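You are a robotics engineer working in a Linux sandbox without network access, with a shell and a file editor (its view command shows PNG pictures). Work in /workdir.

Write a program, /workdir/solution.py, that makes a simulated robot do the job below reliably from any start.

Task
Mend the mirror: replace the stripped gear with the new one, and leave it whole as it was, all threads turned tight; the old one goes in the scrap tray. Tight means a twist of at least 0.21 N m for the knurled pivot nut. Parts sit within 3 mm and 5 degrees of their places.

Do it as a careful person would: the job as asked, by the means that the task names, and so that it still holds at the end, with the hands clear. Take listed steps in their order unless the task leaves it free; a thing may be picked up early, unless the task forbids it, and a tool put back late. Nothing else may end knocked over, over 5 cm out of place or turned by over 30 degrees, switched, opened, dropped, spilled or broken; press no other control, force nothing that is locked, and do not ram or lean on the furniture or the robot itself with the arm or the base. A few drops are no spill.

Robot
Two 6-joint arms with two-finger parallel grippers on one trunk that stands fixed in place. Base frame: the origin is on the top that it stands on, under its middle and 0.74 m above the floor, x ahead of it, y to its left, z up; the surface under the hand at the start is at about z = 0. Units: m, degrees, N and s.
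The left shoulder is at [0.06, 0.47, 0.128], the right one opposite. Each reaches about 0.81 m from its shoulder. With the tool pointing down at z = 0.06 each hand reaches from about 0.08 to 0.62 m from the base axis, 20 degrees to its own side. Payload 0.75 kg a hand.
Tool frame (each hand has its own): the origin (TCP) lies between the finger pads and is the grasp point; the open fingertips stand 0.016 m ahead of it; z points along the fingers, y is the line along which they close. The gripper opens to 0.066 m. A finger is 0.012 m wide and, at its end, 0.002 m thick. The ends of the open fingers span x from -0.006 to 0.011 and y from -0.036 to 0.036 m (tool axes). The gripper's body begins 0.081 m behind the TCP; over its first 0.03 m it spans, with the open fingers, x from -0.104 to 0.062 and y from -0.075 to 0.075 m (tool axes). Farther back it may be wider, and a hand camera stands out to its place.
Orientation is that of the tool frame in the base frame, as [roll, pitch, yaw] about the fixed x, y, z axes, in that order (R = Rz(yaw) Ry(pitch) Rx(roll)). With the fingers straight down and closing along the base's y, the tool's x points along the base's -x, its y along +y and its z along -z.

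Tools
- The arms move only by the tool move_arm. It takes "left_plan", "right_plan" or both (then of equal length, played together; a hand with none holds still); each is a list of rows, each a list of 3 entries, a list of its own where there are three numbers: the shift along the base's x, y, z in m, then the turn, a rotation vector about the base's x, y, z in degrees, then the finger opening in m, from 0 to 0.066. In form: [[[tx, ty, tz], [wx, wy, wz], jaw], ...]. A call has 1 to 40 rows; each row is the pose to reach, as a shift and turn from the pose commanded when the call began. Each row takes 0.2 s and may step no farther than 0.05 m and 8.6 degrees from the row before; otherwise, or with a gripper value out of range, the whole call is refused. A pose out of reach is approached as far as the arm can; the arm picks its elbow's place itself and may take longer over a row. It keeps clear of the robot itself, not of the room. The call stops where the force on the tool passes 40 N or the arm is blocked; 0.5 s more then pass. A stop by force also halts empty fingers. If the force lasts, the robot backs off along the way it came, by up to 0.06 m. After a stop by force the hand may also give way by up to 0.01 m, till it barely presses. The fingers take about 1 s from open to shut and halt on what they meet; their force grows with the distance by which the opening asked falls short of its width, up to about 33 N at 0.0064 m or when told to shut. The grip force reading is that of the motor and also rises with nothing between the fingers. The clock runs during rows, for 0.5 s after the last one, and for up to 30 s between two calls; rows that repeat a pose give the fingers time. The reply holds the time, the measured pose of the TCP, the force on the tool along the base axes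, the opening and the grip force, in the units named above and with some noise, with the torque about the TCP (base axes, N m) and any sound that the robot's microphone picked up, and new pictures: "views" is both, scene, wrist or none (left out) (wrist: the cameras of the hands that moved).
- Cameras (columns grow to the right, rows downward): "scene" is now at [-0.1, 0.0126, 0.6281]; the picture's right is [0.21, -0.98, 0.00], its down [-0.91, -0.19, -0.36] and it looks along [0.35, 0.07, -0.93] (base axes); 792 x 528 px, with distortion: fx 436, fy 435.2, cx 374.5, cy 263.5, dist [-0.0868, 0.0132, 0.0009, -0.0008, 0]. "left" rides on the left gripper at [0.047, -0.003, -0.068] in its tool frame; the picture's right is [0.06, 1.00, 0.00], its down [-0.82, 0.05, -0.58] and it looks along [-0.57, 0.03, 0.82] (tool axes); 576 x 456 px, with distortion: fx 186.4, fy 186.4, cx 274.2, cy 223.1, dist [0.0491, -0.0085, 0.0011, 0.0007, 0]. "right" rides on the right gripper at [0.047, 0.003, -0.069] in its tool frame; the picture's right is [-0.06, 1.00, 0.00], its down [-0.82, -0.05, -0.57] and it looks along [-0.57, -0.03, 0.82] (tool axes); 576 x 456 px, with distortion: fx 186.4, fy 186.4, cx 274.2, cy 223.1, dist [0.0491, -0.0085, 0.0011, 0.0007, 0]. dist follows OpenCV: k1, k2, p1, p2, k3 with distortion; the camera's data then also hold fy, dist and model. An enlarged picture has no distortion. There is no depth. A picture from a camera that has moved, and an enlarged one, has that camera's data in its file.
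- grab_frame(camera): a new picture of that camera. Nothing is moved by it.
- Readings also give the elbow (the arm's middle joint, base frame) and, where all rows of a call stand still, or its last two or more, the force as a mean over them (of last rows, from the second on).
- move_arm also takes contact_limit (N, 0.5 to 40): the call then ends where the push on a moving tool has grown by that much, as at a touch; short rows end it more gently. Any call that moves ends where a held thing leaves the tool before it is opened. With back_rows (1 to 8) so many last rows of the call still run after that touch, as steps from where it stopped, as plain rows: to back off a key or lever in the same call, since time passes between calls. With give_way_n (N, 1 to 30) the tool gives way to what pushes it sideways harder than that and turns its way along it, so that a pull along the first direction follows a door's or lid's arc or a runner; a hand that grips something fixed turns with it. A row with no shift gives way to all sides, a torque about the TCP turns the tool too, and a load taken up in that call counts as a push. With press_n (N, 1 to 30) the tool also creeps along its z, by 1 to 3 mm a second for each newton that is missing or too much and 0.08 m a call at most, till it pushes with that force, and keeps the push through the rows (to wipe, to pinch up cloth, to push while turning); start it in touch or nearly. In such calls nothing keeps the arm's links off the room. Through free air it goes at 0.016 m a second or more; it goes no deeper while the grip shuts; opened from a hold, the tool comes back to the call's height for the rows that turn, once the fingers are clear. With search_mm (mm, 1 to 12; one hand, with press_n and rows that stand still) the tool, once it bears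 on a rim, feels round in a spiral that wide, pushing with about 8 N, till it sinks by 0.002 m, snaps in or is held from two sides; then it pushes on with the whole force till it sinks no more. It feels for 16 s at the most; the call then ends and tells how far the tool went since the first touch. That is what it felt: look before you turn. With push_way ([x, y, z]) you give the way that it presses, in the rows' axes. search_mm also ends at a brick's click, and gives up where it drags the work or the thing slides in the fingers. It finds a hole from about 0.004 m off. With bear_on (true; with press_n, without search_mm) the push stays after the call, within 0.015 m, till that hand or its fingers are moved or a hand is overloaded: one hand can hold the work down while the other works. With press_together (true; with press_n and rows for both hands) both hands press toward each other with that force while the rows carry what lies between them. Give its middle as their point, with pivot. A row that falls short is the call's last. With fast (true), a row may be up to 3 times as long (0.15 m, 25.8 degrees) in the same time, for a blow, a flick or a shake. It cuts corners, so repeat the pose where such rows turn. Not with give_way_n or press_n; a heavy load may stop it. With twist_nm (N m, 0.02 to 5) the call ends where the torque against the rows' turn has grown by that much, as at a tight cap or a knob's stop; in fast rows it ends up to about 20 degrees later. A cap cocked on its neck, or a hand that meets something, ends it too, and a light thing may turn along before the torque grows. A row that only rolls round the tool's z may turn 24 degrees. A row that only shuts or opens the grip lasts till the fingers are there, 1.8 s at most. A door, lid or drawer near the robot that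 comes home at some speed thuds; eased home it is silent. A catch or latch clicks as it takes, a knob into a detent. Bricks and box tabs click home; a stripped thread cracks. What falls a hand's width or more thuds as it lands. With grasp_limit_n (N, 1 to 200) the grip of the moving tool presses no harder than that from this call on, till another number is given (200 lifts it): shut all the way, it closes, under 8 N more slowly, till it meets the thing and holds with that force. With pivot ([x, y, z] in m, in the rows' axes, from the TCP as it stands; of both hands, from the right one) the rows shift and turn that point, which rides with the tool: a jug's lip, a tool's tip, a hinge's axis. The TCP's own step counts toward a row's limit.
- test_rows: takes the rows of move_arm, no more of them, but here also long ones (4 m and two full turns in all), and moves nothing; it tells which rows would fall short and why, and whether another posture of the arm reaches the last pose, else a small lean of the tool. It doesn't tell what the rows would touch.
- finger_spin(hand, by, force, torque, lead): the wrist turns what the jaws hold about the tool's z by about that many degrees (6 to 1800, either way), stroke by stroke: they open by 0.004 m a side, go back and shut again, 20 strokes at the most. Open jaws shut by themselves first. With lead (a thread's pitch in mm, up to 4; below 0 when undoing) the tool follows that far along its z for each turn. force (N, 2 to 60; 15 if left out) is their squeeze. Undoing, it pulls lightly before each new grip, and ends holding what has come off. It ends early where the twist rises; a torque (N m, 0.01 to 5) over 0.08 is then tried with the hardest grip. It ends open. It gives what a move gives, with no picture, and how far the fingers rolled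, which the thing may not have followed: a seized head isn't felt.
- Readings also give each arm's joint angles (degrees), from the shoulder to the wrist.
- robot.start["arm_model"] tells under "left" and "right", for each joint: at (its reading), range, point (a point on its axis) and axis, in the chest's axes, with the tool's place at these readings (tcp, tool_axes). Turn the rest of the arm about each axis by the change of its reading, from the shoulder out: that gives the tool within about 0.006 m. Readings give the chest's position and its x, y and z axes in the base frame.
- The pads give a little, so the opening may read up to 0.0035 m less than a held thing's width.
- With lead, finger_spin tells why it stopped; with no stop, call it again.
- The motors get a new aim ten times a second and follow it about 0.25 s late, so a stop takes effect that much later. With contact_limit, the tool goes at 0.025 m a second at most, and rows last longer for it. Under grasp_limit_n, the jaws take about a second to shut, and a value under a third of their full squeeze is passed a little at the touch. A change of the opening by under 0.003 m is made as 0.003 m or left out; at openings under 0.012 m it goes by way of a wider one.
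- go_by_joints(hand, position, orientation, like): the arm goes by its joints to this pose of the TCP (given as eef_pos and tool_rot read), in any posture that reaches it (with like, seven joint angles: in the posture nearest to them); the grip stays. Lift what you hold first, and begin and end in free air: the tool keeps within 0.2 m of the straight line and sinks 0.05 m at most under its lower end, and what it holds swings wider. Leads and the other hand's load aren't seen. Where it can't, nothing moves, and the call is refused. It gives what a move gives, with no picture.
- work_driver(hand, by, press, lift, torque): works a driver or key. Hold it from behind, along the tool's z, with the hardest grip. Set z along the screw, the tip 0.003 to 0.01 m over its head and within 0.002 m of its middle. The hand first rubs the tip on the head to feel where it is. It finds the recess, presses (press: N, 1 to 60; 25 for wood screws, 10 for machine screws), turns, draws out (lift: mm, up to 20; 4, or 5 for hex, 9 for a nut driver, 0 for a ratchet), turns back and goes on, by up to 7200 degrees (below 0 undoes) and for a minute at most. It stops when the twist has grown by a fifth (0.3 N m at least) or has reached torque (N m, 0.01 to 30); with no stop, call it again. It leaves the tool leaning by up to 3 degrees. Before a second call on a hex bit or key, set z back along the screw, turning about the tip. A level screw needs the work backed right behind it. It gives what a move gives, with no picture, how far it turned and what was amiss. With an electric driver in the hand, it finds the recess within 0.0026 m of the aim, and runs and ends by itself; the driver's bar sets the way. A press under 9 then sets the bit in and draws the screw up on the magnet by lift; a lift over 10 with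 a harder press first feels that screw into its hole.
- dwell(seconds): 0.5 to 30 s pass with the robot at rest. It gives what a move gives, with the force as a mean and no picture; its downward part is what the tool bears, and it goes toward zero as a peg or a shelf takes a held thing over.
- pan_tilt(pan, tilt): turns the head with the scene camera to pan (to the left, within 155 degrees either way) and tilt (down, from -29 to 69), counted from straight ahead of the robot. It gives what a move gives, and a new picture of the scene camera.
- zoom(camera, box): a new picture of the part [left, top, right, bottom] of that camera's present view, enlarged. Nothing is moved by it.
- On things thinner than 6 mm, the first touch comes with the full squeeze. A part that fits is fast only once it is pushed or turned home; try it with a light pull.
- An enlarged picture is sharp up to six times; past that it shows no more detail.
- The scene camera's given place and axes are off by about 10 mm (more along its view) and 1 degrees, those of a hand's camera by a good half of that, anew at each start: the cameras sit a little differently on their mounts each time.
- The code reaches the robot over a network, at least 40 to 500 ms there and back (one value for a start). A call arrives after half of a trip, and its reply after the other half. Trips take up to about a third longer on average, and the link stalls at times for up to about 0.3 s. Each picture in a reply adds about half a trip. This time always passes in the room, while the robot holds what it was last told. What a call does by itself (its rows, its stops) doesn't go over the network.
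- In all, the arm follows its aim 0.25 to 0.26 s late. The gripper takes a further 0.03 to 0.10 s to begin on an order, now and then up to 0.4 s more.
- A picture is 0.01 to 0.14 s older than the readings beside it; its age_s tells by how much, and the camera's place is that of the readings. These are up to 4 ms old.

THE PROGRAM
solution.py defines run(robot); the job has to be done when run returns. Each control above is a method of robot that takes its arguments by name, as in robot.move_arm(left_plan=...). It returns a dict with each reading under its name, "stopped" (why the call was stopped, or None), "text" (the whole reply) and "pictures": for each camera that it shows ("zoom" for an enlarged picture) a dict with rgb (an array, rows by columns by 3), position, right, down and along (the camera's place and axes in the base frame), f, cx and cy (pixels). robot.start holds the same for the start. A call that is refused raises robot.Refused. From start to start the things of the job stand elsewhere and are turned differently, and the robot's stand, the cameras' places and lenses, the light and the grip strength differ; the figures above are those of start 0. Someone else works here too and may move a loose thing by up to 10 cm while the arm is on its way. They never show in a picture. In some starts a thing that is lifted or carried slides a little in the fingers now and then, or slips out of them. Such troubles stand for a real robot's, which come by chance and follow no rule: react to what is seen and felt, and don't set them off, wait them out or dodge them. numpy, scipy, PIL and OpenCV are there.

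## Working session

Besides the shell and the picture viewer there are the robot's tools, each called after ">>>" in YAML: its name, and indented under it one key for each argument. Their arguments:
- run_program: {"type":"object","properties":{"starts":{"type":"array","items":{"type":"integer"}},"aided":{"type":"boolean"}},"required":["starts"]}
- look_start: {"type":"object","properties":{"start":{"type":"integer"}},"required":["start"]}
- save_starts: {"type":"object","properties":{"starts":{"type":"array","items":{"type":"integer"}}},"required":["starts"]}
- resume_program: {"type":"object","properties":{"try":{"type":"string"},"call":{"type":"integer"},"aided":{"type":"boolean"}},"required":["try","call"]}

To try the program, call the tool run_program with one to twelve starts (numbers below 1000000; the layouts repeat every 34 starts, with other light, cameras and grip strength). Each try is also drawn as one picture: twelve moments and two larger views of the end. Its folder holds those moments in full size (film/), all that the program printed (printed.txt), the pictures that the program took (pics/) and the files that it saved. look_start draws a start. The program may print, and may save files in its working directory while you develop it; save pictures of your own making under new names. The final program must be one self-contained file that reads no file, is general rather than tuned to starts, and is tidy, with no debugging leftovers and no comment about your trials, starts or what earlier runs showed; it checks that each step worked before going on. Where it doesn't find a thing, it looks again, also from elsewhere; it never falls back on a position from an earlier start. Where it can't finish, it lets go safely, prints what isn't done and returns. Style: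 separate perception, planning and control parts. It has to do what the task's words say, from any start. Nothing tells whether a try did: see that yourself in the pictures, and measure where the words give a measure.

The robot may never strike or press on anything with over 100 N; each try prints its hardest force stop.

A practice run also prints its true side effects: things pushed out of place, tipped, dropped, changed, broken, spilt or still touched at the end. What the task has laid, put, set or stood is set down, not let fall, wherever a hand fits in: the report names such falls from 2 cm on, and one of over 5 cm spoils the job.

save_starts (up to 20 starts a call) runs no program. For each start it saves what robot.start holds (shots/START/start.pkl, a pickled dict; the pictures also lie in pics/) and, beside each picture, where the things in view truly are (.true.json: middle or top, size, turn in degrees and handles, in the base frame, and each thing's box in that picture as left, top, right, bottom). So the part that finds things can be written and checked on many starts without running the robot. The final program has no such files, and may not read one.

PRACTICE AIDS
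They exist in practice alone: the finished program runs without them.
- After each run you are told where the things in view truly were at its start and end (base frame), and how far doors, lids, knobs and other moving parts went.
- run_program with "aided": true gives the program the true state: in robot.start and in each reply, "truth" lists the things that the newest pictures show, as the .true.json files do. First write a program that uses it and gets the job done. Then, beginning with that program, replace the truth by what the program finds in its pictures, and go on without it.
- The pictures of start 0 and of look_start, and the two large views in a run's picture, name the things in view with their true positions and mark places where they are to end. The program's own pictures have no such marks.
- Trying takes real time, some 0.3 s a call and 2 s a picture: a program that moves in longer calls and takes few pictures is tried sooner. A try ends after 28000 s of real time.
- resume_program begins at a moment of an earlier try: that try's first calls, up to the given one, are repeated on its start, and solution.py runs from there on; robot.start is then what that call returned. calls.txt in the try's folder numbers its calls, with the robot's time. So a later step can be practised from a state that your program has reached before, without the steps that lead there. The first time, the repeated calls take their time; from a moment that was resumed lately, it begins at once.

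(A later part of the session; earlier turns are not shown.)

```bash
cd /workdir && cat src/c1_edges.py src/c2_models.py
```

```text
# ======================================================================================
# Perception
# ======================================================================================

class Shot:
    """A picture with its lens, the camera's pose, and a mask of what is not the robot's hand."""

    def __init__(self, picture, frame=None):
        self.rgb = np.asarray(picture["rgb"])
        self.size = np.array(self.rgb.shape[1::-1])
        self.focal = np.array([picture["f"], picture.get("fy", picture["f"])], float)
        self.middle = np.array([picture["cx"], picture["cy"]], float)
        self.dist = np.array(picture.get("dist", np.zeros(5)), float)
        self.frame = self.given_frame(picture) if frame is None else frame
        self.free = np.ones(self.rgb.shape[:2], bool)
        level = max(60.0, float(np.percentile(self.rgb, 92)))
        self.tone = cv2.GaussianBlur(np.sqrt(self.rgb.astype(np.float32) / level + 0.01), (0, 0), 0.8)

    @staticmethod
    def given_frame(picture):
        left, _, right = np.linalg.svd(np.c_[picture["right"], picture["down"], picture["along"]])
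        return pose(picture["position"], left @ right)

    @property
    def eye(self):
        return self.frame[:3, 3]

    def within(self, frame):
        """The same shot with its pose given in another frame."""
        shot = copy(self)
        shot.frame = inverse(frame) @ self.frame
        return shot

    def without(self, solids, margin=0.0):
        """The same shot with these solids left out."""
        shot = copy(self)
        shot.mask_out(*(solid.grown(margin).corners for solid in solids))
        return shot

    def mask_out(self, *hulls):
        """Leave out the pixels that the convex hulls of these sets of points cover."""
        covered = np.zeros(self.free.shape, np.uint8)
        for points in hulls:
            if ((points - self.eye) @ self.frame[:3, 2]).min() > 0.005:
                corners = np.rint(np.clip(self.project(points), -3000, 3000)).astype(np.int32)
                cv2.fillConvexPoly(covered, cv2.convexHull(corners), 1)
        self.free = self.free & (cv2.dilate(covered, np.ones((7, 7), np.uint8)) == 0)

    def project(self, points):
        local = (np.asarray(points, float) - self.eye) @ self.frame[:3, :3]
        depth = np.maximum(local[..., 2], 1e-4)
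        x, y = local[..., 0] / depth, local[..., 1] / depth
        if self.dist.any():
            k1, k2, p1, p2 = self.dist[:4]
            r = np.minimum(x * x + y * y, 5.0)
            gain = 1 + k1 * r + k2 * r * r
            x, y = (x * gain + 2 * p1 * x * y + p2 * (r + 2 * x * x),
                    y * gain + 2 * p2 * x * y + p1 * (r + 2 * y * y))
        return np.stack([x, y], -1) * self.focal + self.middle

    def rays(self, pixels):
        lens = np.array([[self.focal[0], 0, self.middle[0]], [0, self.focal[1], self.middle[1]], [0, 0, 1]])
        flat = cv2.undistortPoints(np.array(pixels, float).reshape(-1, 1, 2), lens, self.dist).reshape(-1, 2)
        return np.c_[flat, np.ones(len(flat))] @ self.frame[:3, :3].T

    def on_level(self, pixels, height):
        """Where the pixels' rays meet a horizontal plane."""
        rays = self.rays(pixels)
        return self.eye + rays * ((height - self.eye[2]) / np.minimum(rays[:, 2], -1e-3))[:, None]

    def cells(self, pixels):
        """Row and column indices of pixels, held inside the picture."""
        whole = np.clip(np.rint(pixels), 0, self.size - 1).astype(int)
        return whole[..., 1], whole[..., 0]

    def shows(self, pixels, border=3):
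        inside = np.all((pixels > border) & (pixels < self.size - 1 - border), -1)
        return inside & self.free[self.cells(pixels)]

    def sample(self, image, pixels):
        pixels = np.clip(pixels, -1e4, 1e4).astype(np.float32)
        return cv2.remap(image, pixels[..., 0], pixels[..., 1], cv2.INTER_LINEAR,
                         borderMode=cv2.BORDER_REPLICATE)

    def trace(self, outline):
        """Pixels of an outline's samples, and the unit normals of its image there."""
        pixels = self.project(outline[:, :3])
        along = unit(self.project(outline[:, :3] + 1e-5 * outline[:, 3:6]) - pixels)
        return pixels, np.c_[-along[:, 1], along[:, 0]]

    def edges_near(self, pixels, normals, shades, reach):
        """For each pixel, the offset along its normal to the likeliest edge, and its strength."""
        steps = np.arange(-reach - 1, reach + 1.01, 0.5)
        along = np.c_[normals[:, 1], -normals[:, 0]]
        lines = pixels[:, None] + steps[:, None] * normals[:, None]
        profile = sum(self.sample(self.tone, lines + side * along[:, None]) for side in (-1.5, 0, 1.5)) / 3
        slope, steps = profile[:, 2:] - profile[:, :-2], steps[1:-1]
        strength = np.linalg.norm(slope, axis=2)
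        strength[slope.sum(2) * shades[:, None] < 0] = 0
        peak = np.zeros(strength.shape, bool)
        peak[:, 1:-1] = (strength[:, 1:-1] >= strength[:, 2:]) & (strength[:, 1:-1] > strength[:, :-2])
        merit = np.sqrt(strength) * np.exp(-0.5 * (steps / (0.7 * reach)) ** 2) * peak
        best = np.clip(merit.argmax(1), 1, len(steps) - 2)
        rows = np.arange(len(best))
        before, at, after = (strength[rows, best + k] for k in (-1, 0, 1))
        refine = 0.25 * (before - after) / np.minimum(before - 2 * at + after, -1e-9)
        return steps[best] + np.clip(refine, -0.5, 0.5), at * peak[rows, best]

    def slopes(self, blur):
        """Brightness gradient of the picture, softly capped, for a search that tolerates offsets."""
        grey = cv2.GaussianBlur(self.tone.mean(2), (0, 0), blur)
        slope = np.stack([cv2.Sobel(grey, cv2.CV_32F, 1, 0), cv2.Sobel(grey, cv2.CV_32F, 0, 1)], -1)
        slope *= blur / 8
        return slope / (np.linalg.norm(slope, axis=2, keepdims=True) + 0.03) * self.free[..., None]


@dataclass
class Fit:
    """A pose found in pictures; support is the share of the visible outline that lies on edges."""
    frame: np.ndarray
    support: float
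    seen: int

    @property
    def merit(self):
        return self.support * self.seen / (self.seen + 20)


FAINTEST_EDGE = 0.02


def visible_edges(shot, outline_of, frame):
    """The samples of a thing's outline that the shot can show: outline, pixels and normals."""
    outline = moved_outline(frame, outline_of(place(inverse(frame), shot.eye)))
    pixels, normals = shot.trace(outline)
    shown = shot.shows(pixels)
    return outline[shown], pixels[shown], normals[shown]


def fit_outline(views, start, spread, reaches, expected=None):
    """Refine a pose until the outlines lie on the pictures' edges.

    views holds (shot, outline_of) pairs, where outline_of gives the outline that an eye
    at some place in the thing's frame sees. spread is how far the pose may be from the
    expected one, in turn and shift; reaches are the search widths in pixels, round by round.
    """
    frame, expected = start, start if expected is None else expected
    stiffness = np.diag(np.asarray(spread, float) ** -2)
    hits = []
    for reach in reaches:
        slopes, offsets, hits = [], [], []
        for shot, outline_of in views:
            outline, pixels, normals = visible_edges(shot, outline_of, frame)
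            if not len(outline):
                continue
            offset, strength = shot.edges_near(pixels, normals, outline[:, 6], reach)
            found = strength > FAINTEST_EDGE
            pull = np.stack([((shot.project(outline[:, :3] + 1e-5 * axis) - pixels) * normals).sum(1)
                             for axis in np.eye(3)], 1) / 1e-5
            slopes.append(np.c_[np.cross(outline[:, :3] - frame[:3, 3], pull), pull][found])
            offsets.append(offset[found])
            hits.append(found & (abs(offset) < 1.2))
        if not slopes:
            return Fit(frame, 0.0, 0)
        slopes, offsets, step = np.vstack(slopes), np.concatenate(offsets), np.zeros(6)
        away = difference(frame, expected)
        for scale in np.maximum(reach * np.array([0.5, 0.35, 0.25, 0.2]), 0.5):
            weights = 1 / (1 + ((offsets - slopes @ step) / scale) ** 2) / (2 * scale) ** 2
            step = np.linalg.solve(slopes.T @ (weights[:, None] * slopes) + stiffness,
                                   slopes.T @ (weights * offsets) - stiffness @ away)
        frame = nudged(frame, step)
    hits = np.concatenate(hits)
    return Fit(frame, float(hits.mean()), len(hits))


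def best_shifts(shot, outline_of, frame, shifts, count, blur=2.0, slopes=None):
    """The few shifts of a pose, far apart in the picture, at which its outline best meets edges."""
    outline = moved_outline(frame, outline_of(place(inverse(frame), shot.eye)))
    outline = outline[::max(1, len(outline) // 160)]
    normals = shot.trace(outline)[1]
    pixels = shot.project(outline[None, :, :3] + shifts[:, None])
    slopes = shot.slopes(blur) if slopes is None else slopes
    across = (slopes[shot.cells(pixels)] * normals).sum(2)
    shown = shot.shows(pixels)
    merits = (np.where(outline[:, 6] == 0, 0.6 * abs(across), across * outline[:, 6]) * shown).sum(1)
    merits = merits / (shown.sum(1) + 0.25 * len(outline))
    probes, chosen = pixels[:, ::len(outline) // 6], []
    for _ in range(count):
        best = int(merits.argmax())
        chosen.append((float(merits[best]), shifted(frame, shifts[best])))
        merits = np.where(abs(probes - probes[best]).max((1, 2)) < 2.5 * blur, -1, merits)
    return chosen


def search_outline(shot, outline_of, guess, within, turns, spread, blur=2.5):
    """Fits of an outline near a guess, best first: within some distance sideways and in height, at several turns."""
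    step = max(within[0] / 40, 0.8 * blur * length(shot.eye - guess[:3, 3]) / shot.focal[0])
    across = np.arange(-within[0], within[0] + step / 2, step)
    shifts, slopes, starts = grid(across, across, np.unique([-within[1], 0, within[1]])), shot.slopes(blur), []
    for angle in turns:
        starts += best_shifts(shot, outline_of, guess @ upright([0, 0, 0], angle), shifts, 2, blur, slopes)
    starts.sort(key=lambda start: -start[0])
    fits = [fit_outline([(shot, outline_of)], start, spread, (10, 7, 5, 3, 2, 2)) for _, start in starts[:6]]
    return sorted(fits, key=lambda fit: -fit.merit)


# ---- The hand as its own camera sees it ----------------------------------------------

def finger_outline(gap):
    """The fingers' edges against the background, in the tool frame."""
    edges = []
    for side in (-1, 1):
        near = np.array([TIP_NEAR, side * gap / 2, TIP_AHEAD])
        far = np.array([TIP_FAR, side * gap / 2, TIP_AHEAD])
        back, ridge = FINGER_BACK * [1, side, 1], FINGER_RIDGE * [1, side, 1]
        outer = near + [0, side * TIP_THICKNESS, 0]
        edges += [segment(near - [0.001, 0, 0], far + [0.001, 0, 0], 8, side),
                  segment(far + 0.001 * back, far + 0.045 * back, 30, side),
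                  segment(outer + 0.001 * ridge, outer + 0.025 * ridge, 24, -side)]
    return np.vstack(edges)


def mask_fingers(shot, tool, gap):
    slices = [np.vstack([finger_corners(gap, depth), finger_corners(gap, depth + 0.005)])
              for depth in np.arange(0, 0.061, 0.005)]
    shot.mask_out(*(place(tool, corners * [1, side, 1]) for corners in slices for side in (-1, 1)))


def find_fingers(shots, gaps):
    """Where the tool frame truly lies, from shots whose poses are given in the supposed tool frame."""
    views = [(shot, lambda eye, gap=gap: finger_outline(gap)) for shot, gap in zip(shots, gaps)]
    across = np.arange(-0.012, 0.0121, 0.001)
    shifts = grid(across, across, np.arange(-0.028, 0.0281, 0.002)) @ shots[0].frame[:3, :3].T
    spread = [0.012] * 3 + [0.01] * 3
    fits = [fit_outline(views, start, spread, (10, 7, 5, 3, 2, 2), np.eye(4))
            for _, start in best_shifts(*views[0], np.eye(4), shifts, 3, blur=3.0)]
    return max(fits, key=lambda fit: fit.support)


# ---- The mirror and its parts --------------------------------------------------------

def part_outline(part, eye, teeth=True):
    """The edges of a part that an eye at this place in its frame sees."""
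    if part is COVER:
        return box_outline(part.body, eye, 0.002)
    core = Solid.drum(0.0, 0.0, part.radius - 0.0004, 0.0, part.height - 0.0008)
    edges = []
    for radius, depth in part.rims:
        rim = circle(radius, part.height - depth, 48)
        if depth > 0.0 and part is not SPRING:
            facing = unit(rim[:, :2]) @ unit(eye[:2]) * (1 if radius > 0.012 else -1)
            rim = rim[facing > -0.3]
        edges.append(rim)
    if part.teeth and not teeth:
        edges.append(circle(part.radius - 0.001, part.height, 48))
    elif part.teeth:
        pitch = 2 * np.pi / part.teeth
        tooth = ((0.0179, -0.36), (0.0202, -0.14), (0.0202, 0.14), (0.0179, 0.36))
        corners = [about_z((index + share) * pitch) @ [radius, 0, part.height]
                   for index in range(part.teeth) for radius, share in tooth]
        return np.vstack(edges + [polygon(corners, 0.002)])
    edges.append(unhidden(circle(part.radius, 0.0005, 64), eye, [core]))
    if np.hypot(*eye[:2]) > 1.2 * part.radius:
        for side in (-1, 1):
            angle = np.arctan2(eye[1], eye[0]) + side * np.arccos(part.radius / np.hypot(*eye[:2]))
            foot = about_z(angle) @ [part.radius, 0, 0]
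            edges.append(segment(foot, foot + part.height * UP, round(part.height / 0.002)))
    return np.vstack(edges)


def mirror_outline(eye, mounted):
    """The edges of the mirror's plate and drive that an eye sees, with these parts on it."""
    corners = np.array([about_z(angle) @ [0, 0.0058, 0] for angle in np.arange(6) * 60 * DEG])
    edges = [box_outline(PLATE, eye, 0.005), box_outline(BRACKET, eye, 0.005, creases=True)]
    edges += [polygon(bolt + corners, 0.002, 1) for bolt in BOLTS]
    solids = [*MIRROR_BODY, *(part.body.moved(part.mounted) for part in mounted if part is not COVER)]
    if COVER in mounted:
        cover = COVER.body.moved(COVER.mounted)
        outline = box_outline(cover, eye, 0.003)
        edges.append(outline[outline[:, 2] > 0.075])
        solids.append(Solid(cover.frame, cover.half - 0.002))
    else:
        deck = rectangle(-0.031, 0.060, 0.0291, 0.0594, 0.004)
        edges += [deck[deck[:, 0] < 0.059],
                  rectangle(-0.0247, 0.0535, 0.0246, 0.0668, 0.004),
                  rectangle(-0.0217, 0.0519, 0.0218, 0.0668, 0.004),
                  circle(POST_RADIUS, POST_TOP, 24)]
    return unhidden(np.vstack(edges), eye, solids)


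def fit_part(shots, part, start, spread, reaches, expected=None):
    """Refine a part's pose; the teeth of a gear are tried in several positions."""
    views = [(shot, lambda eye: part_outline(part, eye)) for shot in shots]
    expected = start if expected is None else expected
    fits = [fit_outline(views, start @ upright([0, 0, 0], phase), spread, reaches,
                        expected @ upright([0, 0, 0], phase)) for phase in part.phases]
    return max(fits, key=lambda fit: fit.support)


def find_part(shot, part, guess, within):
    """The best fit of a part that stands on the table within some distance of a guess."""
    turns = np.arange(-75, 91, 15) * DEG if part is COVER else [0.0]
    spread = [0.02, 0.02, 0.1, 0.02, 0.02, 0.008]
    rough = search_outline(shot, partial(part_outline, part, teeth=False), guess, (within, 0.008), turns, spread)
    fits = [fit_part([shot], part, start, spread, (10, 7, 5, 3, 2, 2)) for start in (guess, *(fit.frame for fit in rough))]
    return max(fits, key=lambda fit: fit.merit)


def fit_held(shot, part, grip):
    """A held part's pose, from a shot given in the tool's frame; between the pads it may slide and swing."""
    spread = [0.012, 0.05, 0.05, 0.004, 0.0005, 0.004]
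    fit = fit_part([shot], part, grip, spread, (12, 8, 6, 4, 3, 2))
    slides = grid(np.arange(-0.008, 0.0081, 0.0005), [0.0], np.arange(-0.008, 0.0081, 0.001))
    for swing in np.array([0, -8, 8, -16, 16]) * DEG:
        if fit.support > 0.62:
            break
        swung = nudged(grip, np.array([0, swing, 0, 0, 0, 0]))
        for _, start in best_shifts(shot, lambda eye: part_outline(part, eye, teeth=False), swung, slides, 2, 3.0):
            other = fit_part([shot], part, start, spread, (8, 6, 4, 3, 2))
            fit = other if other.support > fit.support + 0.04 else fit
    return fit


SEATED_WITHIN = 0.003


def height_on_post(shot, mirror, part):
    """How high a part sits on the post, going by the edges of its top; None if it does not show there."""
    def top_outline(eye, height):
        outline = part_outline(part, eye)
        post = [solid.moved(pose([0, 0, -height])) for solid in (SHANK, THREAD)]
        return outline if part is COVER else unhidden(outline[outline[:, 2] > part.height - 0.002], eye, post)

    play = 0.002 if part is SPRING else 0.0007
    spread = [0.03] * 3 + [0.003] * 3 if part is COVER else [0.005, 0.005, 0.1, play, play, 0.002]
    matches = [(0.0, None)]
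    for height in np.arange(part.seat, POST_TOP + 0.001, 0.003):
        for phase in part.phases:
            start = mirror @ raised(part.mounted, height - part.seat) @ upright([0, 0, 0], phase)
            fit = fit_outline([(shot, partial(top_outline, height=height))], start, spread, (12, 8, 5, 3, 2, 2))
            found = inverse(mirror) @ fit.frame
            if length((found - part.mounted)[:2, 3]) < 0.004:
                favour = 1.4 if abs(found[2, 3] - part.seat) < SEATED_WITHIN else 1.0
                matches.append((favour * fit.support * min(1.0, fit.seen / 40), found[2, 3]))
    share, height = max(matches, key=lambda match: match[0])
    note("on post", part.name, share, height and round(1e3 * (height - part.seat), 1))
    if share < 0.64:
        return None
    return part.seat if abs(height - part.seat) < SEATED_WITHIN else height


def fit_mirror(shots, start, mounted):
    views = [(shot, lambda eye: mirror_outline(eye, mounted)) for shot in shots]
    return fit_outline(views, start, [0.03] * 3 + [0.015] * 3, (10, 7, 5, 3, 2, 2))


def find_mirror(shot, guess, mounted, tilt):
    """The best fit of the mirror within a few centimetres of a guess, which may be tilted by some angle."""
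    outline_of, spread = partial(mirror_outline, mounted=mounted), [tilt, tilt, 0.03] + [0.015] * 3
    fit = search_outline(shot, outline_of, guess, (0.05, 0.02), np.array([-6, -3, 0, 3, 6]) * DEG, spread)[0]
    for _ in range(3 if tilt > DEG else 0):
        starts = [nudged(fit.frame, 1.5 * tilt * sign * axis) for axis in np.eye(6)[:2] for sign in (-1, 1)]
        others = [fit_outline([(shot, outline_of)], start, spread, (14, 10, 7, 5, 3, 2, 2)) for start in starts]
        fit = max([fit, *others], key=lambda other: other.support)
    return fit
```

```bash
cd /workdir && cat src/c3_scene.py src/d1_paths.py src/d2_plans.py
```

```text
# ---- The bench as a whole ------------------------------------------------------------

WORK_AREA = grid(np.arange(-0.06, 0.481, 0.02), np.arange(-0.44, 0.441, 0.02), [0.0])


class Colours:
    """Masks of a wide view's pixels, told apart by how their colour differs from the table's."""

    def __init__(self, shot):
        logs = np.log(cv2.GaussianBlur(shot.rgb.astype(np.float32), (0, 0), 1.0) + 8)
        pixels = shot.project(WORK_AREA[WORK_AREA[:, 0] < 0.3])
        pixels = pixels[shot.shows(pixels)]
        samples = logs[shot.cells(pixels)] if len(pixels) > 30 else logs.reshape(-1, 3)
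        samples = samples[samples.sum(1) >= np.median(samples.sum(1))]
        red, green, blue = np.moveaxis(logs - np.median(samples, 0), 2, 0)
        warmth, light = red - blue, (red + green + blue) / 3
        shadowed = cv2.morphologyEx(light, cv2.MORPH_BLACKHAT, np.ones((9, 9))) > 0.22
        self.table = (warmth > -0.11) & (warmth < 0.25) & (light > -0.75) & ~shadowed
        self.print = (cv2.dilate(((warmth < -0.11) & (light > -0.35)).astype(np.uint8), np.ones((5, 5))) > 0) & shadowed
        self.blue = (red - green < -0.3) & (blue > green)
        self.red = red - green > 0.7
        self.gold = (warmth > 0.45) & (green - blue > 1.2 * (red - green))
        self.green = (green - red > 0.3) & (green - blue > 0.05)


def blobs(shot, mask, height):
    """The patches of a mask near the work area, largest first, each as its area and its points on a level."""
    labels, _ = ndimage.label(mask & shot.free)
    found = []
    for index, box in enumerate(ndimage.find_objects(labels), 1):
        rows, columns = np.nonzero(labels[box] == index)
        if len(rows) >= 6:
            pixels = np.c_[columns + box[1].start, rows + box[0].start]
            points = shot.on_level(pixels[::1 + len(rows) // 500], height)
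            way = points.mean(0) - shot.eye
            area = len(rows) * (way @ shot.frame[:3, 2]) ** 3 / abs(way[2]) / shot.focal.prod()
            if np.all(abs(points.mean(0) - WORK_AREA.mean(0)) < [0.42, 0.62, 1.0]):
                found.append((float(area), points))
    return sorted(found, key=lambda blob: -blob[0])


def best_match(shot, places, headings, probes):
    """Of many poses on the table, the one at which sets of a thing's points best lie on their masks.

    probes gives, for a pose, the pairs of points and mask. Returns the share that match, and the pose.
    """
    best = (0.0, None)
    for heading in headings:
        shares = []
        for points, mask in probes(upright(places.mean(0), heading)):
            pixels = shot.project(places[:, None] + points @ about_z(heading).T)
            shown = shot.shows(pixels)
            shares.append((mask[shot.cells(pixels)] & shown).sum(1) / (shown.sum(1) + 2))
        shares = np.mean(shares, 0)
        if shares.max() > best[0]:
            best = (float(shares.max()), upright(places[shares.argmax()], heading))
    return best


def spot_mirror(shot, mounted):
    """The mirror's pose in a wide view, found by way of its blue head; None if it does not show."""
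    fits = []
    for area, points in blobs(shot, Colours(shot).blue, 0.14)[:2]:
        long_way = np.linalg.svd(points - points.mean(0), full_matrices=False)[2][0]
        for way in (long_way, -long_way) if area > 0.002 else ():
            guess = upright(points.mean(0) * [1, 1, 0] - 0.17 * way, np.arctan2(way[1], way[0]))
            fits.append(find_mirror(shot, guess, mounted, 0.012))
    best = max(fits, key=lambda fit: fit.support, default=None)
    note("spot mirror", [round(f.support, 2) for f in fits])
    return best.frame if best and best.support > 0.45 else None


def spot_tray(shot, mirror):
    """The red tray's pose, or None. The mirror's head is left out, since it reflects the tray."""
    red, shot = Colours(shot).red, shot.without([HEAD.moved(mirror)])

    def probes(frame):
        eye = place(inverse(frame), shot.eye)
        return [(box_outline(Solid(TRAY.frame, TRAY.half + [margin, margin, 0]), eye, 0.007)[:, :3], mask)
                for margin, mask in ((-0.014, red), (-0.006, red), (0.004, ~red), (0.012, ~red))]

    patches = [points for area, points in blobs(shot, red, 0.02) if area > 0.001]
    if not patches:
        return None
    across = np.arange(-0.056, 0.057, 0.008)
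    _, frame = best_match(shot, patches[0].mean(0) * [1, 1, 0] + grid(across, across, [0.0]),
                          np.arange(0, 180, 10) * DEG, probes)
    share, frame = best_match(shot, frame[:3, 3] + grid(across, across, [0.0]) / 4,
                              heading_of(frame) + np.arange(-9, 10, 3) * DEG, probes)
    note("spot tray", share)
    return frame if share > 0.75 else None


def spot_board(shot, mirror):
    """The pose of the leaflet's board beside the mirror, or None: a printed sheet with table round its foot."""
    colours = Colours(shot)
    sheet = (cv2.dilate(colours.print.astype(np.uint8), np.ones((35, 35))) > 0) & ~colours.table
    across, heights = np.linspace(-0.2, 0.2, 9), [0.01, 0.05, 0.1, 0.15]
    inside = grid([0.0], across, heights) @ about_y(-BOARD_LEAN)
    outside = np.vstack([grid([0.0], [-0.225, 0.225], heights) @ about_y(-BOARD_LEAN), grid([-0.015], across, [0.0])])
    matches = []
    for side in (-1, 1):
        places = place(mirror, grid(np.arange(-0.35, 0.351, 0.01), side * np.arange(0.08, 0.5, 0.01), [0.0]))
        matches.append(best_match(shot, places, heading_of(mirror) + side * np.arange(60, 121, 4) * DEG,
                                  lambda frame: [(inside, sheet), (outside, colours.table)]))
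    share, frame = max(matches, key=lambda match: match[0])
    note("spot board", [round(m[0], 2) for m in matches])
    return frame if share > 0.65 else None


def spot_bare_table(shot, solids):
    """For each place of the work area: 1 if it is bare table, -1 if something unknown shows there, 0 if it is hidden."""
    table = cv2.morphologyEx(Colours(shot).table.astype(np.uint8), cv2.MORPH_CLOSE, np.ones((3, 3))) > 0
    around = np.vstack([circle(radius, 0.0, 14)[:, :3] for radius in (0.008, 0.020, 0.032)])
    pixels = shot.project(WORK_AREA[:, None] + around)
    shown = shot.without(solids, 0.012).shows(pixels)
    return np.where((shown & ~table[shot.cells(pixels)]).any(1), -1, shown.all(1))


def spot_likely_places(shot, part, solids):
    """Places, likeliest first, where a wide view shows something like a part apart from the known solids."""
    colours = Colours(shot)
    strange = cv2.morphologyEx((~colours.table).astype(np.uint8), cv2.MORPH_CLOSE, np.ones((7, 7))) > 0
    mask = {NEW_GEAR: colours.gold, SPRING: colours.green}.get(part, strange)
    size = 4 * part.body.half[0] * part.body.half[1]
    found = [(abs(np.log(area / size)) + np.ptp(points, axis=0).max() / np.sqrt(area), points.mean(0))
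             for area, points in blobs(shot.without(solids, 0.004), mask, part.height / 2) if 0.08 < area / size < 4]
    return [upright(middle * [1, 1, 0]) for _, middle in sorted(found, key=lambda blob: blob[0])]

# ======================================================================================
# Planning
# ======================================================================================

def straight_path(chain, start, goal):
    """Joint angles along the straight way from one tool pose to another."""
    step = difference(goal, start)
    count = 2 + int(length(step[3:]) / 0.01 + length(step[:3]) / (5 * DEG))
    return np.array([chain.joints(nudged(start, share * step)) for share in np.linspace(0, 1, count)])


def swing_path(chain, start, goal):
    """Joint angles from one tool pose to another, swinging round the shoulder at a steady height."""
    def polar(tool):
        joints = chain.joints(tool)
        out = tool[:3, 3] - chain.shoulder
        bearing = np.arctan2(out[1], out[0])
        roll = bearing - joints[0] + joints[5]
        lean = turn_vector(about_z(-bearing) @ tool[:3, :3] @ about_z(-roll) @ about_y(-np.pi))
        return np.r_[bearing, np.hypot(*out[:2]), tool[2, 3], roll, lean]

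    def tool_at(bearing, radius, height, roll, *lean):
        position = chain.shoulder * [1, 1, 0] + about_z(bearing) @ [radius, 0, height]
        return pose(position, about_z(bearing) @ turn(lean) @ about_y(np.pi) @ about_z(roll))

    first, last = polar(start), polar(goal)
    count = 2 + int(max(abs(last - first) / [3 * DEG, 0.015, 0.015, 10 * DEG, 0.1, 0.1, 0.1]))
    return np.array([chain.joints(tool_at(*between)) for between in np.linspace(first, last, count)])


def paced(chain, path, pace):
    """Joint angles row by row along a path, within the steps allowed, easing in and out."""
    tools = [chain.tool(joints) for joints in path]
    steps = np.array([difference(after, before) for before, after in zip(tools, tools[1:])])
    rolls_only = np.ptp(path[:, :5], axis=0).max() < 1e-6
    effort = np.maximum(np.linalg.norm(steps[:, 3:], axis=1) / pace,
                        np.linalg.norm(steps[:, :3], axis=1) / ((22 if rolls_only else 6.5) * DEG))
    effort = np.r_[0, np.cumsum(effort + 1e-9)]
    ease = [0.3, 0.65] if effort[-1] > 2 and pace > 0.01 else []
    speeds = np.array(ease + [1.0] * int(np.ceil(effort[-1] - 2 * sum(ease))) + ease[::-1])
    marks = np.r_[0, np.cumsum(speeds)] / speeds.sum() * effort[-1]
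    return np.stack([np.interp(marks, effort, angles) for angles in path.T], 1)


def space_over(half_width, height):
    return grid([-half_width, half_width], [-half_width, half_width], [0.0, height])


def zoom_box(shot, points):
    """The part of a view that holds the points, in the view's own proportions."""
    pixels = np.clip(shot.project(points), 0, shot.size)
    low, high = pixels.min(0), pixels.max(0)
    size = shot.size * np.clip(((high - low) / shot.size).max(), 0.2, 0.9)
    corner = np.clip((low + high - size) / 2, 0, shot.size - size)
    return [int(value) for value in np.r_[corner, corner + size]]


class Bench:
    """What is known of the bench: the mirror, the tray, other things, and where the parts are."""

    def __init__(self):
        self.mirror = None
        self.tray = None
        self.clutter = []
        self.table = np.zeros(len(WORK_AREA), int)
        self.mounted = [OLD_GEAR, RING, SPRING, NUT, COVER]
        self.lying = {}
        self.last_seen = {}

    def lose(self, part):
        """Note that a part is no longer known to lie where it did."""
        if part in self.lying:
            self.last_seen[part] = self.lying.pop(part)

    def free_spots(self):
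        """Places that lie among those seen to be bare table, and where nothing unknown showed."""
        bare = WORK_AREA[self.table > 0, :2]
        if len(bare) < 50:
            raise Trouble("too little of the table is to be seen")
        return WORK_AREA[(self.table >= 0) & (Delaunay(bare).find_simplex(WORK_AREA[:, :2], tol=1e-6) >= 0)]

    def standing(self, frame):
        """The pose at which a part that is let go at this one comes to stand."""
        floors = [PLATE.moved(self.mirror)]
        if COVER in self.mounted:
            floors.append(COVER.body.moved(self.mirror @ COVER.mounted))
        if self.tray is not None:
            floors.append(TRAY_BOTTOM.moved(self.tray))
        under = [floor for floor in floors if np.all(abs(place(inverse(floor.frame), frame[:3, 3])) < floor.half + UP)]
        return levelled(frame, max((floor.top for floor in under), default=0.0))

    def obstacles(self, besides=None):
        """The solids to keep clear of. With a part to be taken, that and all below it is left out."""
        solids = [*ROBOT_BODY, *self.clutter]
        solids += [solid.moved(self.mirror) for solid in MIRROR_BODY]
        solids += [part.body.moved(self.mirror @ part.mounted) for part in self.mounted if part is not besides]
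        solids += [part.body.moved(frame) for part, frame in self.lying.items() if part is not besides]
        if self.tray is not None:
            solids += [wall.moved(self.tray) for wall in TRAY_WALLS]
        floor = self.lying[besides][2, 3] if besides in self.lying else 0.0
        return [solid for solid in solids if floor < 0.006 or solid.top > floor + 0.008]


AMPLE_ROOM = 0.03


def clearances(chain, postures, shape, solids):
    """Room round the arm, and round the shape at its tool, in each posture; -1 where it is out of range."""
    elbows, wrists, tools = map(np.array, zip(*map(chain.links, postures)))
    hand = shape @ tools[:, :3, :3].transpose(0, 2, 1) + tools[:, None, :3, 3]
    share = np.linspace(0, 1, 8)[:, None]
    arm = np.concatenate([elbows[:, None] + share * (wrists - elbows)[:, None],
                          wrists[:, None] + share[::3] * 0.08 * tools[:, None, :3, 2]], 1)
    room = np.full(len(postures), AMPLE_ROOM)
    for solid in solids:
        room = np.minimum(room, solid.distance(arm).min(1) - ARM_RADIUS)
        near = solid.distance(tools[:, :3, 3]) < 0.22
        if near.any():
            room[near] = np.minimum(room[near], solid.distance(hand[near]).min(1))
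    return np.where([chain.allows(joints) for joints in postures], room, -1.0)


def lifted(chain, tool, height, reach=1.0):
    """The tool raised to a height, and drawn in toward the shoulder as far as the arm needs."""
    tool = raised(tool, max(0.0, height - tool[2, 3]))
    wrist = tool[:3, 3] - chain.HAND * tool[:3, 2] - chain.shoulder
    out = np.hypot(*wrist[:2])
    most = min(reach, np.sqrt(max(0.01, 0.595**2 - wrist[2] ** 2)))
    return shifted(tool, wrist * [1, 1, 0] * min(0.0, most / out - 1))


def plan_view(chain, position, heading, shape, solids):
    """A pose with the fingers down, at or over a position, that the arm reaches with room to spare."""
    for rise in np.arange(0.0, 0.13, 0.02):
        tool = lifted(chain, hanging(position, heading), position[2] + rise)
        if clearances(chain, [chain.joints(tool)], shape, solids)[0] > 0.02:
            return tool
    raise Trouble("there is no room for the hand to look from")


def plan_side_view(chain, mirror):
    """The nearest place over the table beside the mirror's head that the arm on that side reaches."""
    aside = 0.13 * np.sign(mirror[:2, 1] @ mirror[:2, 3])
    places = place(mirror, grid(np.arange(0.0, 0.5, 0.02), [aside], [0.28]))
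    return places[np.argmax(np.linalg.norm((places - chain.shoulder)[:, :2], axis=1) < 0.47)]


def route(chain, start, goal, shape, solids):
    """The lowest way from one tool pose to another that keeps well clear of things."""
    best = (-np.inf, None)
    for height in (0.13, 0.19, 0.25, 0.32, 0.38):
        for reach in (1.0, 0.33):
            first, last = lifted(chain, start, height, reach), lifted(chain, goal, height, reach)
            path = np.vstack([straight_path(chain, start, first), swing_path(chain, first, last),
                              straight_path(chain, last, goal)])
            room = clearances(chain, path, shape, solids)
            way = np.array([chain.tool(joints)[:3, 3] for joints in path])
            wanted = np.minimum(*(room[end] + 0.2 * np.linalg.norm(way - way[end], axis=1) for end in (0, -1)))
            spare = (room - np.minimum(wanted, 0.025)).min()
            if spare > -0.003 and room[-1] > 0:
                return path
            if room.min() > min(0.004, room[0] - 0.001, max(0.001, room[-1]) - 0.001) and spare > best[0]:
                best = (spare, path)
    if best[1] is None:
        raise Trouble("there is no clear way for the arm")
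    return best[1]


def tool_on(part, heading, lean=0.0):
    """The tool's pose, in a part's frame, when it grips the part."""
    pinch = 0.004
    axes = about_z(heading) @ about_y(lean) @ np.diag([1.0, -1.0, -1.0])
    off_axis = 0.0 if part is NUT else 0.002
    return pose([0, 0, part.grip_height + pinch], axes) @ pose([-off_axis, 0, pinch - TIP_AHEAD])


@dataclass
class Choice:
    """A tool pose with the room that the arm has in it and on the way down to it."""
    tool: np.ndarray
    room: float
    merit: float


LEAST_ROOM, FAIR_ROOM, GOOD_ROOM = 0.004, 0.008, 0.015
UPRIGHT_ONLY = (0.0,)
ANY_LEAN = np.array([0, -15, 15, -30, 30]) * DEG
HEADINGS = np.arange(-180, 180, 15) * DEG


def ranked(choices):
    return sorted(choices, key=lambda choice: -choice.merit)


def rank_tools(chain, tools, shape, solids, drawbacks=0.0):
    """Several poses for the same purpose, the roomiest and least awkward first."""
    tools = np.array(tools)
    postures = np.array([chain.joints(tool) for tool in tools])
    room = clearances(chain, postures, shape, solids)
    for rise in (0.03, 0.06, 0.10, 0.15):
        open_ = np.flatnonzero(room > 0)
        if len(open_):
            above = [chain.joints(lifted(chain, tools[k], tools[k, 2, 3] + rise)) for k in open_]
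            room[open_] = np.minimum(room[open_], clearances(chain, above, shape, solids))
    stretched = np.maximum(0.0, 50 * DEG - postures[:, 2])
    leans = np.array([tilt_of(tool) for tool in tools])
    awkward = 0.012 * leans + 0.0015 * postures[:, 5] ** 2 + 0.015 * stretched + drawbacks
    merits = np.where(room < LEAST_ROOM, room - 1 - 0.1 * awkward, np.sqrt(abs(room) * AMPLE_ROOM) - awkward)
    return ranked(map(Choice, tools, room, merits))


def plan_grasps(chain, part, frame, solids, leans=UPRIGHT_ONLY):
    """Ways to take a part that stands at this pose. Upright, the cover is taken the way it goes back on."""
    headings = HEADINGS if part is not COVER else [np.pi] if leans is UPRIGHT_ONLY else [0.0, np.pi]
    tools = [frame @ tool_on(part, heading, lean) for heading in headings for lean in leans]
    return rank_tools(chain, tools, hand_points(part.opening), solids)


def loaded_shape(part, grip, gap):
    return np.vstack([hand_points(gap), place(grip, part.points)])


def plan_releases(chain, part, grip, position, solids, tips=UPRIGHT_ONLY):
    """Ways to stand a part, held at this pose in the tool's frame, at a position; tipped, it comes down on its edge."""
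    held = upright([0, 0, 0], -heading_of(inverse(grip))) @ inverse(grip)
    tools = [pose(position + part.radius * abs(np.sin(tip)) * UP, about_z(heading) @ about_y(tip)) @ held
             for tip in tips for heading in HEADINGS]
    drawbacks = np.repeat(0.02 * np.abs(tips), len(HEADINGS))
    return rank_tools(chain, tools, loaded_shape(part, grip, part.parting), solids, drawbacks)


def plan_parking(bench, chain, part, grip, taker=None, taker_leans=UPRIGHT_ONLY):
    """Where to stand a held part on the table, so that the arm or another one can take it again."""
    solids = [solid.grown(0.012) if solid in ROBOT_BODY else solid for solid in bench.obstacles()]
    spots = bench.free_spots()
    apart = np.min([solid.distance(spots + 0.01 * UP) for solid in solids], 0) - part.body.half[0]
    for other in bench.lying.values():
        apart = np.minimum(apart, np.linalg.norm(spots - other[:3, 3], axis=1) - 0.05)
    reaches = [np.linalg.norm((spots - arm.shoulder)[:, :2], axis=1) for arm in (chain, taker or chain)]
    costs = (np.linalg.norm(spots - bench.mirror[:3, 3], axis=1) + 6 * np.maximum(0, 0.045 - apart)
             + sum(np.maximum(0, reach - 0.3) + 2 * np.maximum(0, reach - 0.52) for reach in reaches))
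    usable = np.flatnonzero((apart > 0.010) & (np.maximum(*reaches) < 0.70))
    best = None
    for tips in (UPRIGHT_ONLY, ANY_LEAN) if taker is not None and part.teeth else (UPRIGHT_ONLY,):
        for index in usable[np.argsort(costs[usable])][:80]:
            choice = plan_releases(chain, part, grip, spots[index], solids, tips)[0]
            if taker is not None and choice.room > LEAST_ROOM:
                taken = plan_grasps(taker, part, levelled(choice.tool @ grip), solids, taker_leans)[0]
                choice = Choice(choice.tool, min(choice.room, taken.room), min(choice.merit, taken.merit))
            if best is None or choice.merit > best.merit + 0.002:
                best = choice
            if best.merit > 0.024:
                break
        if best is not None and best.room > GOOD_ROOM:
            break
    if best is None:
        raise Trouble(f"there is no room on the table for the {part.name}")
    return best


def plan_handover_on_cover(bench, chain, part, grip, taker):
    """How to stand a held part on the mounted cover, for another arm to take it from there."""
    top = bench.mirror @ raised(COVER.mounted, COVER.height)
    solids = [solid for solid in bench.obstacles() if solid.top > top[2, 3] + 0.008]
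    choice = plan_releases(chain, part, grip, top[:3, 3], solids)[0]
    taken = plan_grasps(taker, part, top, solids, ANY_LEAN)[0]
    return Choice(choice.tool, min(choice.room, taken.room), min(choice.merit, taken.merit))


def plan_scrapping(bench, chain, part, grip):
    """Ways to lay a held part in the tray: level and in the middle, where there is room for that."""
    spots = place(bench.tray, grid(np.linspace(-0.033, 0.033, 7), np.linspace(-0.018, 0.018, 5), [TRAY_FLOOR]))
    solids = bench.obstacles()
    return ranked(choice for spot in spots for choice in plan_releases(chain, part, grip, spot, solids, ANY_LEAN))


def plan_strokes(chain, tool, solids):
    """The widest range of roll angles, up to a good half turn, that the hand can sweep at a pose."""
    rolls = np.arange(-160, 161, 10) * DEG
    postures = np.tile(chain.joints(tool), (len(rolls), 1))
    postures[:, 5] = rolls
    free = clearances(chain, postures, hand_points(WIDE_OPEN), solids) > 0.012
    low = high = int(abs(rolls - chain.joints(tool)[5]).argmin())
    for _ in range(len(rolls)):
        low -= int(high - low < 22 and low > 0 and free[low - 1])
        high += int(high - low < 22 and high < len(rolls) - 1 and free[high + 1])
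    if high - low < 3:
        raise Trouble("there is no room to turn the nut")
    return rolls[low], rolls[high]
```

```bash
cd /workdir && cat src/e1_arm.py src/e2_hand.py
```

```text
# ======================================================================================
# Control
# ======================================================================================

class Link:
    """The robot's controls, with the newest readings and the sounds that came back from them."""

    def __init__(self, robot):
        self.robot = robot
        self.readings = dict(robot.start)
        self.sounds = ""

    def call(self, control, **arguments):
        try:
            reply = getattr(self.robot, control)(**arguments)
        except self.robot.Refused as refusal:
            raise Trouble(f"{control} was refused: {refusal}") from refusal
        self.readings.update(reply)
        self.sounds += str(reply.get("heard") or "")
        return reply


class Arm:
    """One arm with its gripper and camera. Poses and joint angles here are the true ones.

    The motors read each joint off by an offset, which pictures of the mirror reveal. Each
    joint also rests off its aim by a sag, and trails it by its friction while it moves.
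    """

    FRICTION = np.array([0.15, 0.60, 0.38, 0.16, 0.18, 0.13]) * DEG
    STILL = np.array([0.03, 0.05, 0.04, 0.06, 0.05, 0.15]) * DEG
    MOST_ROWS = 40

    def __init__(self, link, name):
        self.link, self.name = link, name
        self.chain = Kinematics(1 if name == "left" else -1)
        self.aim, self.anchored = self.read_pose, False
        self.jaw = WIDE_OPEN
        self.offsets = np.zeros(6)
        self.sag = np.zeros(6)
        self.lens = Shot(link.call("grab_frame", camera=name)["pictures"][name])
        self.given_mount = inverse(self.read_pose) @ self.lens.frame
        self.mount = self.given_mount

    # ---- Readings

    def reading(self, what):
        return np.array(self.link.readings[f"{self.name}_{what}"], float)

    @property
    def read_pose(self):
        axes = Rotation.from_euler("xyz", self.reading("tool_rot"), degrees=True).as_matrix()
        return pose(self.reading("eef_pos"), axes)

    @property
    def joints(self):
        return self.chain.joints(self.read_pose) + self.offsets

    @property
    def pose(self):
        return self.chain.tool(self.joints)

    @property
    def gap(self):
        return float(self.reading("finger_gap"))

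    @property
    def push(self):
        """The upward force on the tool; the joints' friction adds a few newtons to it."""
        return float(self.reading("contact_force")[2])

    @property
    def twist(self):
        """The torque on the tool about the vertical; it is above zero against tightening a nut."""
        return float(self.reading("ft_torque")[2])

    # ---- Pictures

    def look(self, points=None):
        """A shot from the hand's camera: the whole view, or enlarged around some points."""
        if points is None:
            picture = self.link.call("grab_frame", camera=self.name)["pictures"][self.name]
        else:
            self.lens.frame = self.pose @ self.mount
            picture = self.link.call("zoom", camera=self.name, box=zoom_box(self.lens, points))["pictures"]["zoom"]
        read = self.chain.joints(Shot.given_frame(picture) @ inverse(self.given_mount))
        tool = self.chain.tool(read + self.offsets)
        shot = Shot(picture, tool @ self.mount)
        mask_fingers(shot, tool, self.gap)
        return shot

    def calibrate_camera(self):
        """Find how the camera sits on the hand from what it sees of the fingers."""
        shots, gaps = [], []
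        for gap in (WIDE_OPEN, 0.028):
            if gap < WIDE_OPEN:
                self.set_jaw(gap)
            shot = self.look(place(self.pose, grid([-0.022, 0.016], [-0.04, 0.04], [-0.005, TIP_AHEAD])))
            shot.frame, shot.free[:] = self.given_mount, True
            shots.append(shot)
            gaps.append(self.gap)
        self.jaw = WIDE_OPEN
        fit = find_fingers(shots, gaps)
        if fit.support > 0.7:
            self.mount = inverse(fit.frame) @ self.given_mount
        return fit.support > 0.7

    # ---- Motion

    def plan_for(self, aims):
        """The rows that lead through aims given as read poses."""
        steps = [difference(aim, self.aim) for aim in aims]
        return {f"{self.name}_plan": [[step[3:].tolist(), (step[:3] / DEG).tolist(), self.jaw] for step in steps]}

    def send(self, aims, **options):
        """Play aims given as read poses; returns why the robot stopped, if it did."""
        for first in range(0, len(aims), self.MOST_ROWS):
            batch = aims[first:first + self.MOST_ROWS]
            reply = self.link.call("move_arm", **self.plan_for(batch), **options)
            stopped = reply["stopped"] or reply.get(f"{self.name} hand out of reach, approached as far as the arm can")
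            self.aim = self.read_pose if stopped else batch[-1]
            if stopped:
                self.anchored = False
                return stopped
        return None

    def can_follow(self, path):
        """Ask the robot whether it would follow a path of joint angles to its end."""
        aims = [self.aim_for(path[index]) for index in np.linspace(0, len(path) - 1, self.MOST_ROWS).astype(int)]
        return f"{self.name} hand would fall short" not in self.link.call("test_rows", **self.plan_for(aims))

    def aim_for(self, joints, moving=0):
        reach = np.hypot(*(self.chain.links(joints)[1] - self.chain.shoulder)[:2])
        weight = np.array([0, -2.1 * reach, -0.45, 0, 0, 0]) * DEG
        return self.chain.tool(joints - self.offsets + weight + self.sag + moving * self.FRICTION)

    def anchor(self):
        """Command the present pose outright, since rows count from a command that is not read back."""
        aim = self.aim_for(self.joints)
        angles = Rotation.from_matrix(aim[:3, :3]).as_euler("xyz", degrees=True)
        with suppress(Trouble):
            self.link.call("go_by_joints", hand=self.name, position=aim[:3, 3].tolist(),
                           orientation=angles.tolist(), like=self.reading("joint angles").tolist())
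            self.aim, self.anchored = aim, True

    def follow(self, path, pace=0.035, free=True, **options):
        """Move along a path of joint angles, at most pace metres a row.

        In free air, what the joints then miss corrects their sag. Against something it is the push.
        """
        rows = paced(self.chain, path, pace)
        aims, moving, turned_at = [], np.zeros(6), rows[0].copy()
        for joints in rows[1:]:
            gone = abs(joints - turned_at) > self.STILL
            moving = np.where(gone, np.sign(joints - turned_at), moving)
            turned_at = np.where(gone, joints, turned_at)
            aims.append(self.aim_for(joints, moving))
        if free:
            aims += [aims[-1], self.aim_for(rows[-1])]
        stopped = self.send(aims, **options)
        if free and not stopped:
            self.sag += np.clip(0.5 * (rows[-1] - self.joints) * abs(moving), -0.3 * DEG, 0.3 * DEG)
        return stopped

    def line_to(self, goal, pace=0.02, **options):
        return self.follow(straight_path(self.chain, self.pose, goal), pace, **options)

    def settle(self, goal, within=0.0006, tries=5):
        """Correct the pose until it is this near the goal sideways, and nearly so in height."""
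        for _ in range(tries):
            miss = difference(goal, self.pose)
            if length(miss[3:5]) < within and abs(miss[5]) < 2 * within and length(miss[:3]) < 12 * within:
                return True
            if self.line_to(goal):
                break
        return False

    def set_jaw(self, opening, **options):
        self.jaw = float(np.clip(opening, 0.0, WIDE_OPEN))
        return self.send([self.aim], **options)


class Hand(Arm):
    """An arm at work on the bench. grip is the pose of its load in the tool's frame."""

    FULL_GRIP = 200
    TOUCH, FIRM = 9.0, 16.0

    def __init__(self, link, name, bench):
        super().__init__(link, name)
        self.bench, self.partner = bench, None
        self.load, self.grip = None, None
        self.resting, self.calibrated = False, False

    @property
    def shape(self):
        return hand_points(self.jaw) if self.load is None else loaded_shape(self.load, self.grip, self.gap)

    @property
    def hulls(self):
        """Sets of points that enclose the arm's links, the hand and its load."""
        elbow, wrist, tool = self.chain.links(self.joints)
        spine = [self.chain.shoulder, elbow, wrist, place(tool, [0, 0, -0.12])]
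        return [rounded(ends, 0.06) for ends in zip(spine, spine[1:])] + [rounded(place(tool, self.shape), 0.012)]

    # ---- Moving

    def send(self, aims, **options):
        stopped = super().send(aims, **options)
        if self.load is not None and not self.spans(self.load):
            part = self.load
            self.bench.last_seen[part] = self.let_go()
            raise Trouble(f"the {part.name} slipped from the fingers")
        return stopped

    def travel(self, goal, to_rest=False):
        """Go to a pose by a clear way, once the other arm is out of the way."""
        if not to_rest:
            self.partner.rest()
        if not self.anchored:
            self.anchor()
        self.resting = False
        stopped = self.follow(route(self.chain, self.pose, goal, self.shape, self.bench.obstacles()))
        if stopped:
            raise Trouble(f"the {self.name} arm was stopped: {stopped}")
        self.resting = to_rest

    def first_in_reach(self, choices, least_room):
        """The first of these tool poses that has room, and that the robot will go to beside its own body."""
        for choice in [choice for choice in choices if choice.room > least_room][:15]:
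            above = lifted(self.chain, choice.tool, choice.tool[2, 3] + 0.09)
            descent = straight_path(self.chain, above, raised(choice.tool, -0.004))
            with suppress(Trouble):
                way = route(self.chain, self.pose, above, self.shape, self.bench.obstacles())
                if clearances(self.chain, descent, self.shape, ROBOT_BODY).min() >= AMPLE_ROOM:
                    return choice.tool
                self.partner.rest()
                if self.can_follow(np.vstack([way, descent])):
                    return choice.tool
        return None

    def go_to_view(self, position, heading):
        self.jaw = WIDE_OPEN
        self.travel(plan_view(self.chain, position, heading, self.shape, self.bench.obstacles()))

    def rest(self):
        if not self.resting:
            self.travel(hanging(self.chain.shoulder + [0.2, 0.0, 0.14], np.pi), to_rest=True)

    def rise(self, height, pace=0.012):
        self.line_to(lifted(self.chain, self.pose, self.pose[2, 3] + height), pace)

    def lower_to(self, goal):
        """Aim down at a pose; returns how far above it the tool stays."""
        self.line_to(goal, 0.006, free=False)
        return self.pose[2, 3] - goal[2, 3]

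    def feel_down(self, goal, hardness=TOUCH):
        """Go down toward a pose in short steps until something bears the tool; returns the height left.

        Bearing shows as a rise of the push, and of the height by which the soft arm trails its aim.
        """
        left, strains = self.pose[2, 3] - goal[2, 3], [6.0]
        for aim in np.linspace(left, 0.0, 2 + int(max(0.0, left) / 0.0026))[1:]:
            lag = self.lower_to(raised(goal, aim))
            strain = self.push + 1500 * lag
            note("feel", round(1e3 * aim, 1), round(1e3 * lag, 1), self.push, quiet=True)
            if strain > np.median(strains) + hardness:
                break
            strains.append(strain)
        return self.pose[2, 3] - goal[2, 3]

    def relax(self):
        """Stop pushing."""
        self.send([self.aim_for(self.joints)])

    def roll_by(self, angle):
        """Turn about the tool's own axis, clockwise as seen from the wrist."""
        shares = np.linspace(0, 1, 2 + int(abs(angle) / (22 * DEG)))[1:]
        self.send([self.aim @ upright([0, 0, 0], share * angle) for share in shares])

    def roll_to(self, roll):
        """Turn about the tool's own axis to this angle of the last joint."""
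        self.roll_by(roll - self.offsets[5] - self.chain.joints(self.aim)[5])

    def steady_twist(self, readings=4):
        twists = []
        for _ in range(readings):
            self.link.call("dwell", seconds=0.5)
            twists.append(self.twist)
        return float(np.mean(twists))

    # ---- Holding

    def spans(self, part):
        return -0.0055 < self.gap - 2 * part.radius < 0.0012

    def close_on(self, part, frame, force=FULL_GRIP):
        """Shut the fingers on a part that stands at this pose."""
        self.set_jaw(0.0, grasp_limit_n=force)
        if not self.spans(part):
            self.set_jaw(part.opening)
            raise Trouble(f"the fingers missed the {part.name}")
        self.load, self.grip = part, inverse(self.pose) @ frame
        self.grip[1, 3] = 0.0

    def let_go(self, opening=None):
        """Open the fingers; returns the pose at which the load stays."""
        part, frame = self.load, self.pose @ self.grip
        self.load = None
        self.set_jaw(opening or part.opening)
        return frame

    # ---- Seeing

    def look(self, points=None, past_load=False):
        shot = super().look(points)
        if past_load and self.load is not None:
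            shot.mask_out(place(self.pose @ self.grip, self.load.points))
        return shot

    def see(self, frame, half_width, height):
        """An enlarged shot of the space over a pose."""
        return self.look(place(frame, space_over(half_width, height)), past_load=True)

    def see_load(self):
        """Measure how the load sits in the fingers; returns whether it could be made out."""
        part = self.load
        shot = self.look(place(self.pose @ self.grip, 1.2 * part.points)).within(self.pose)
        fit = fit_held(shot, part, self.grip)
        note("load", part.name, fit, self.grip)
        if fit.support > 0.5:
            self.grip = fit.frame
        return fit.support > 0.5

    def level_by(self, seen, known, doubt):
        """Work out the joints' offsets from a thing as just seen, whose pose is known but for some doubt."""
        read, in_tool = self.joints - self.offsets, inverse(self.pose) @ seen

        def misses(offsets):
            frame = self.chain.tool(read + offsets) @ in_tool
            return np.r_[difference(frame, known) / doubt, offsets / (1.2 * DEG)]

        self.offsets = least_squares(misses, self.offsets).x
        note("offsets", np.degrees(self.offsets).round(1).tolist())
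        return self.pose @ in_tool
```

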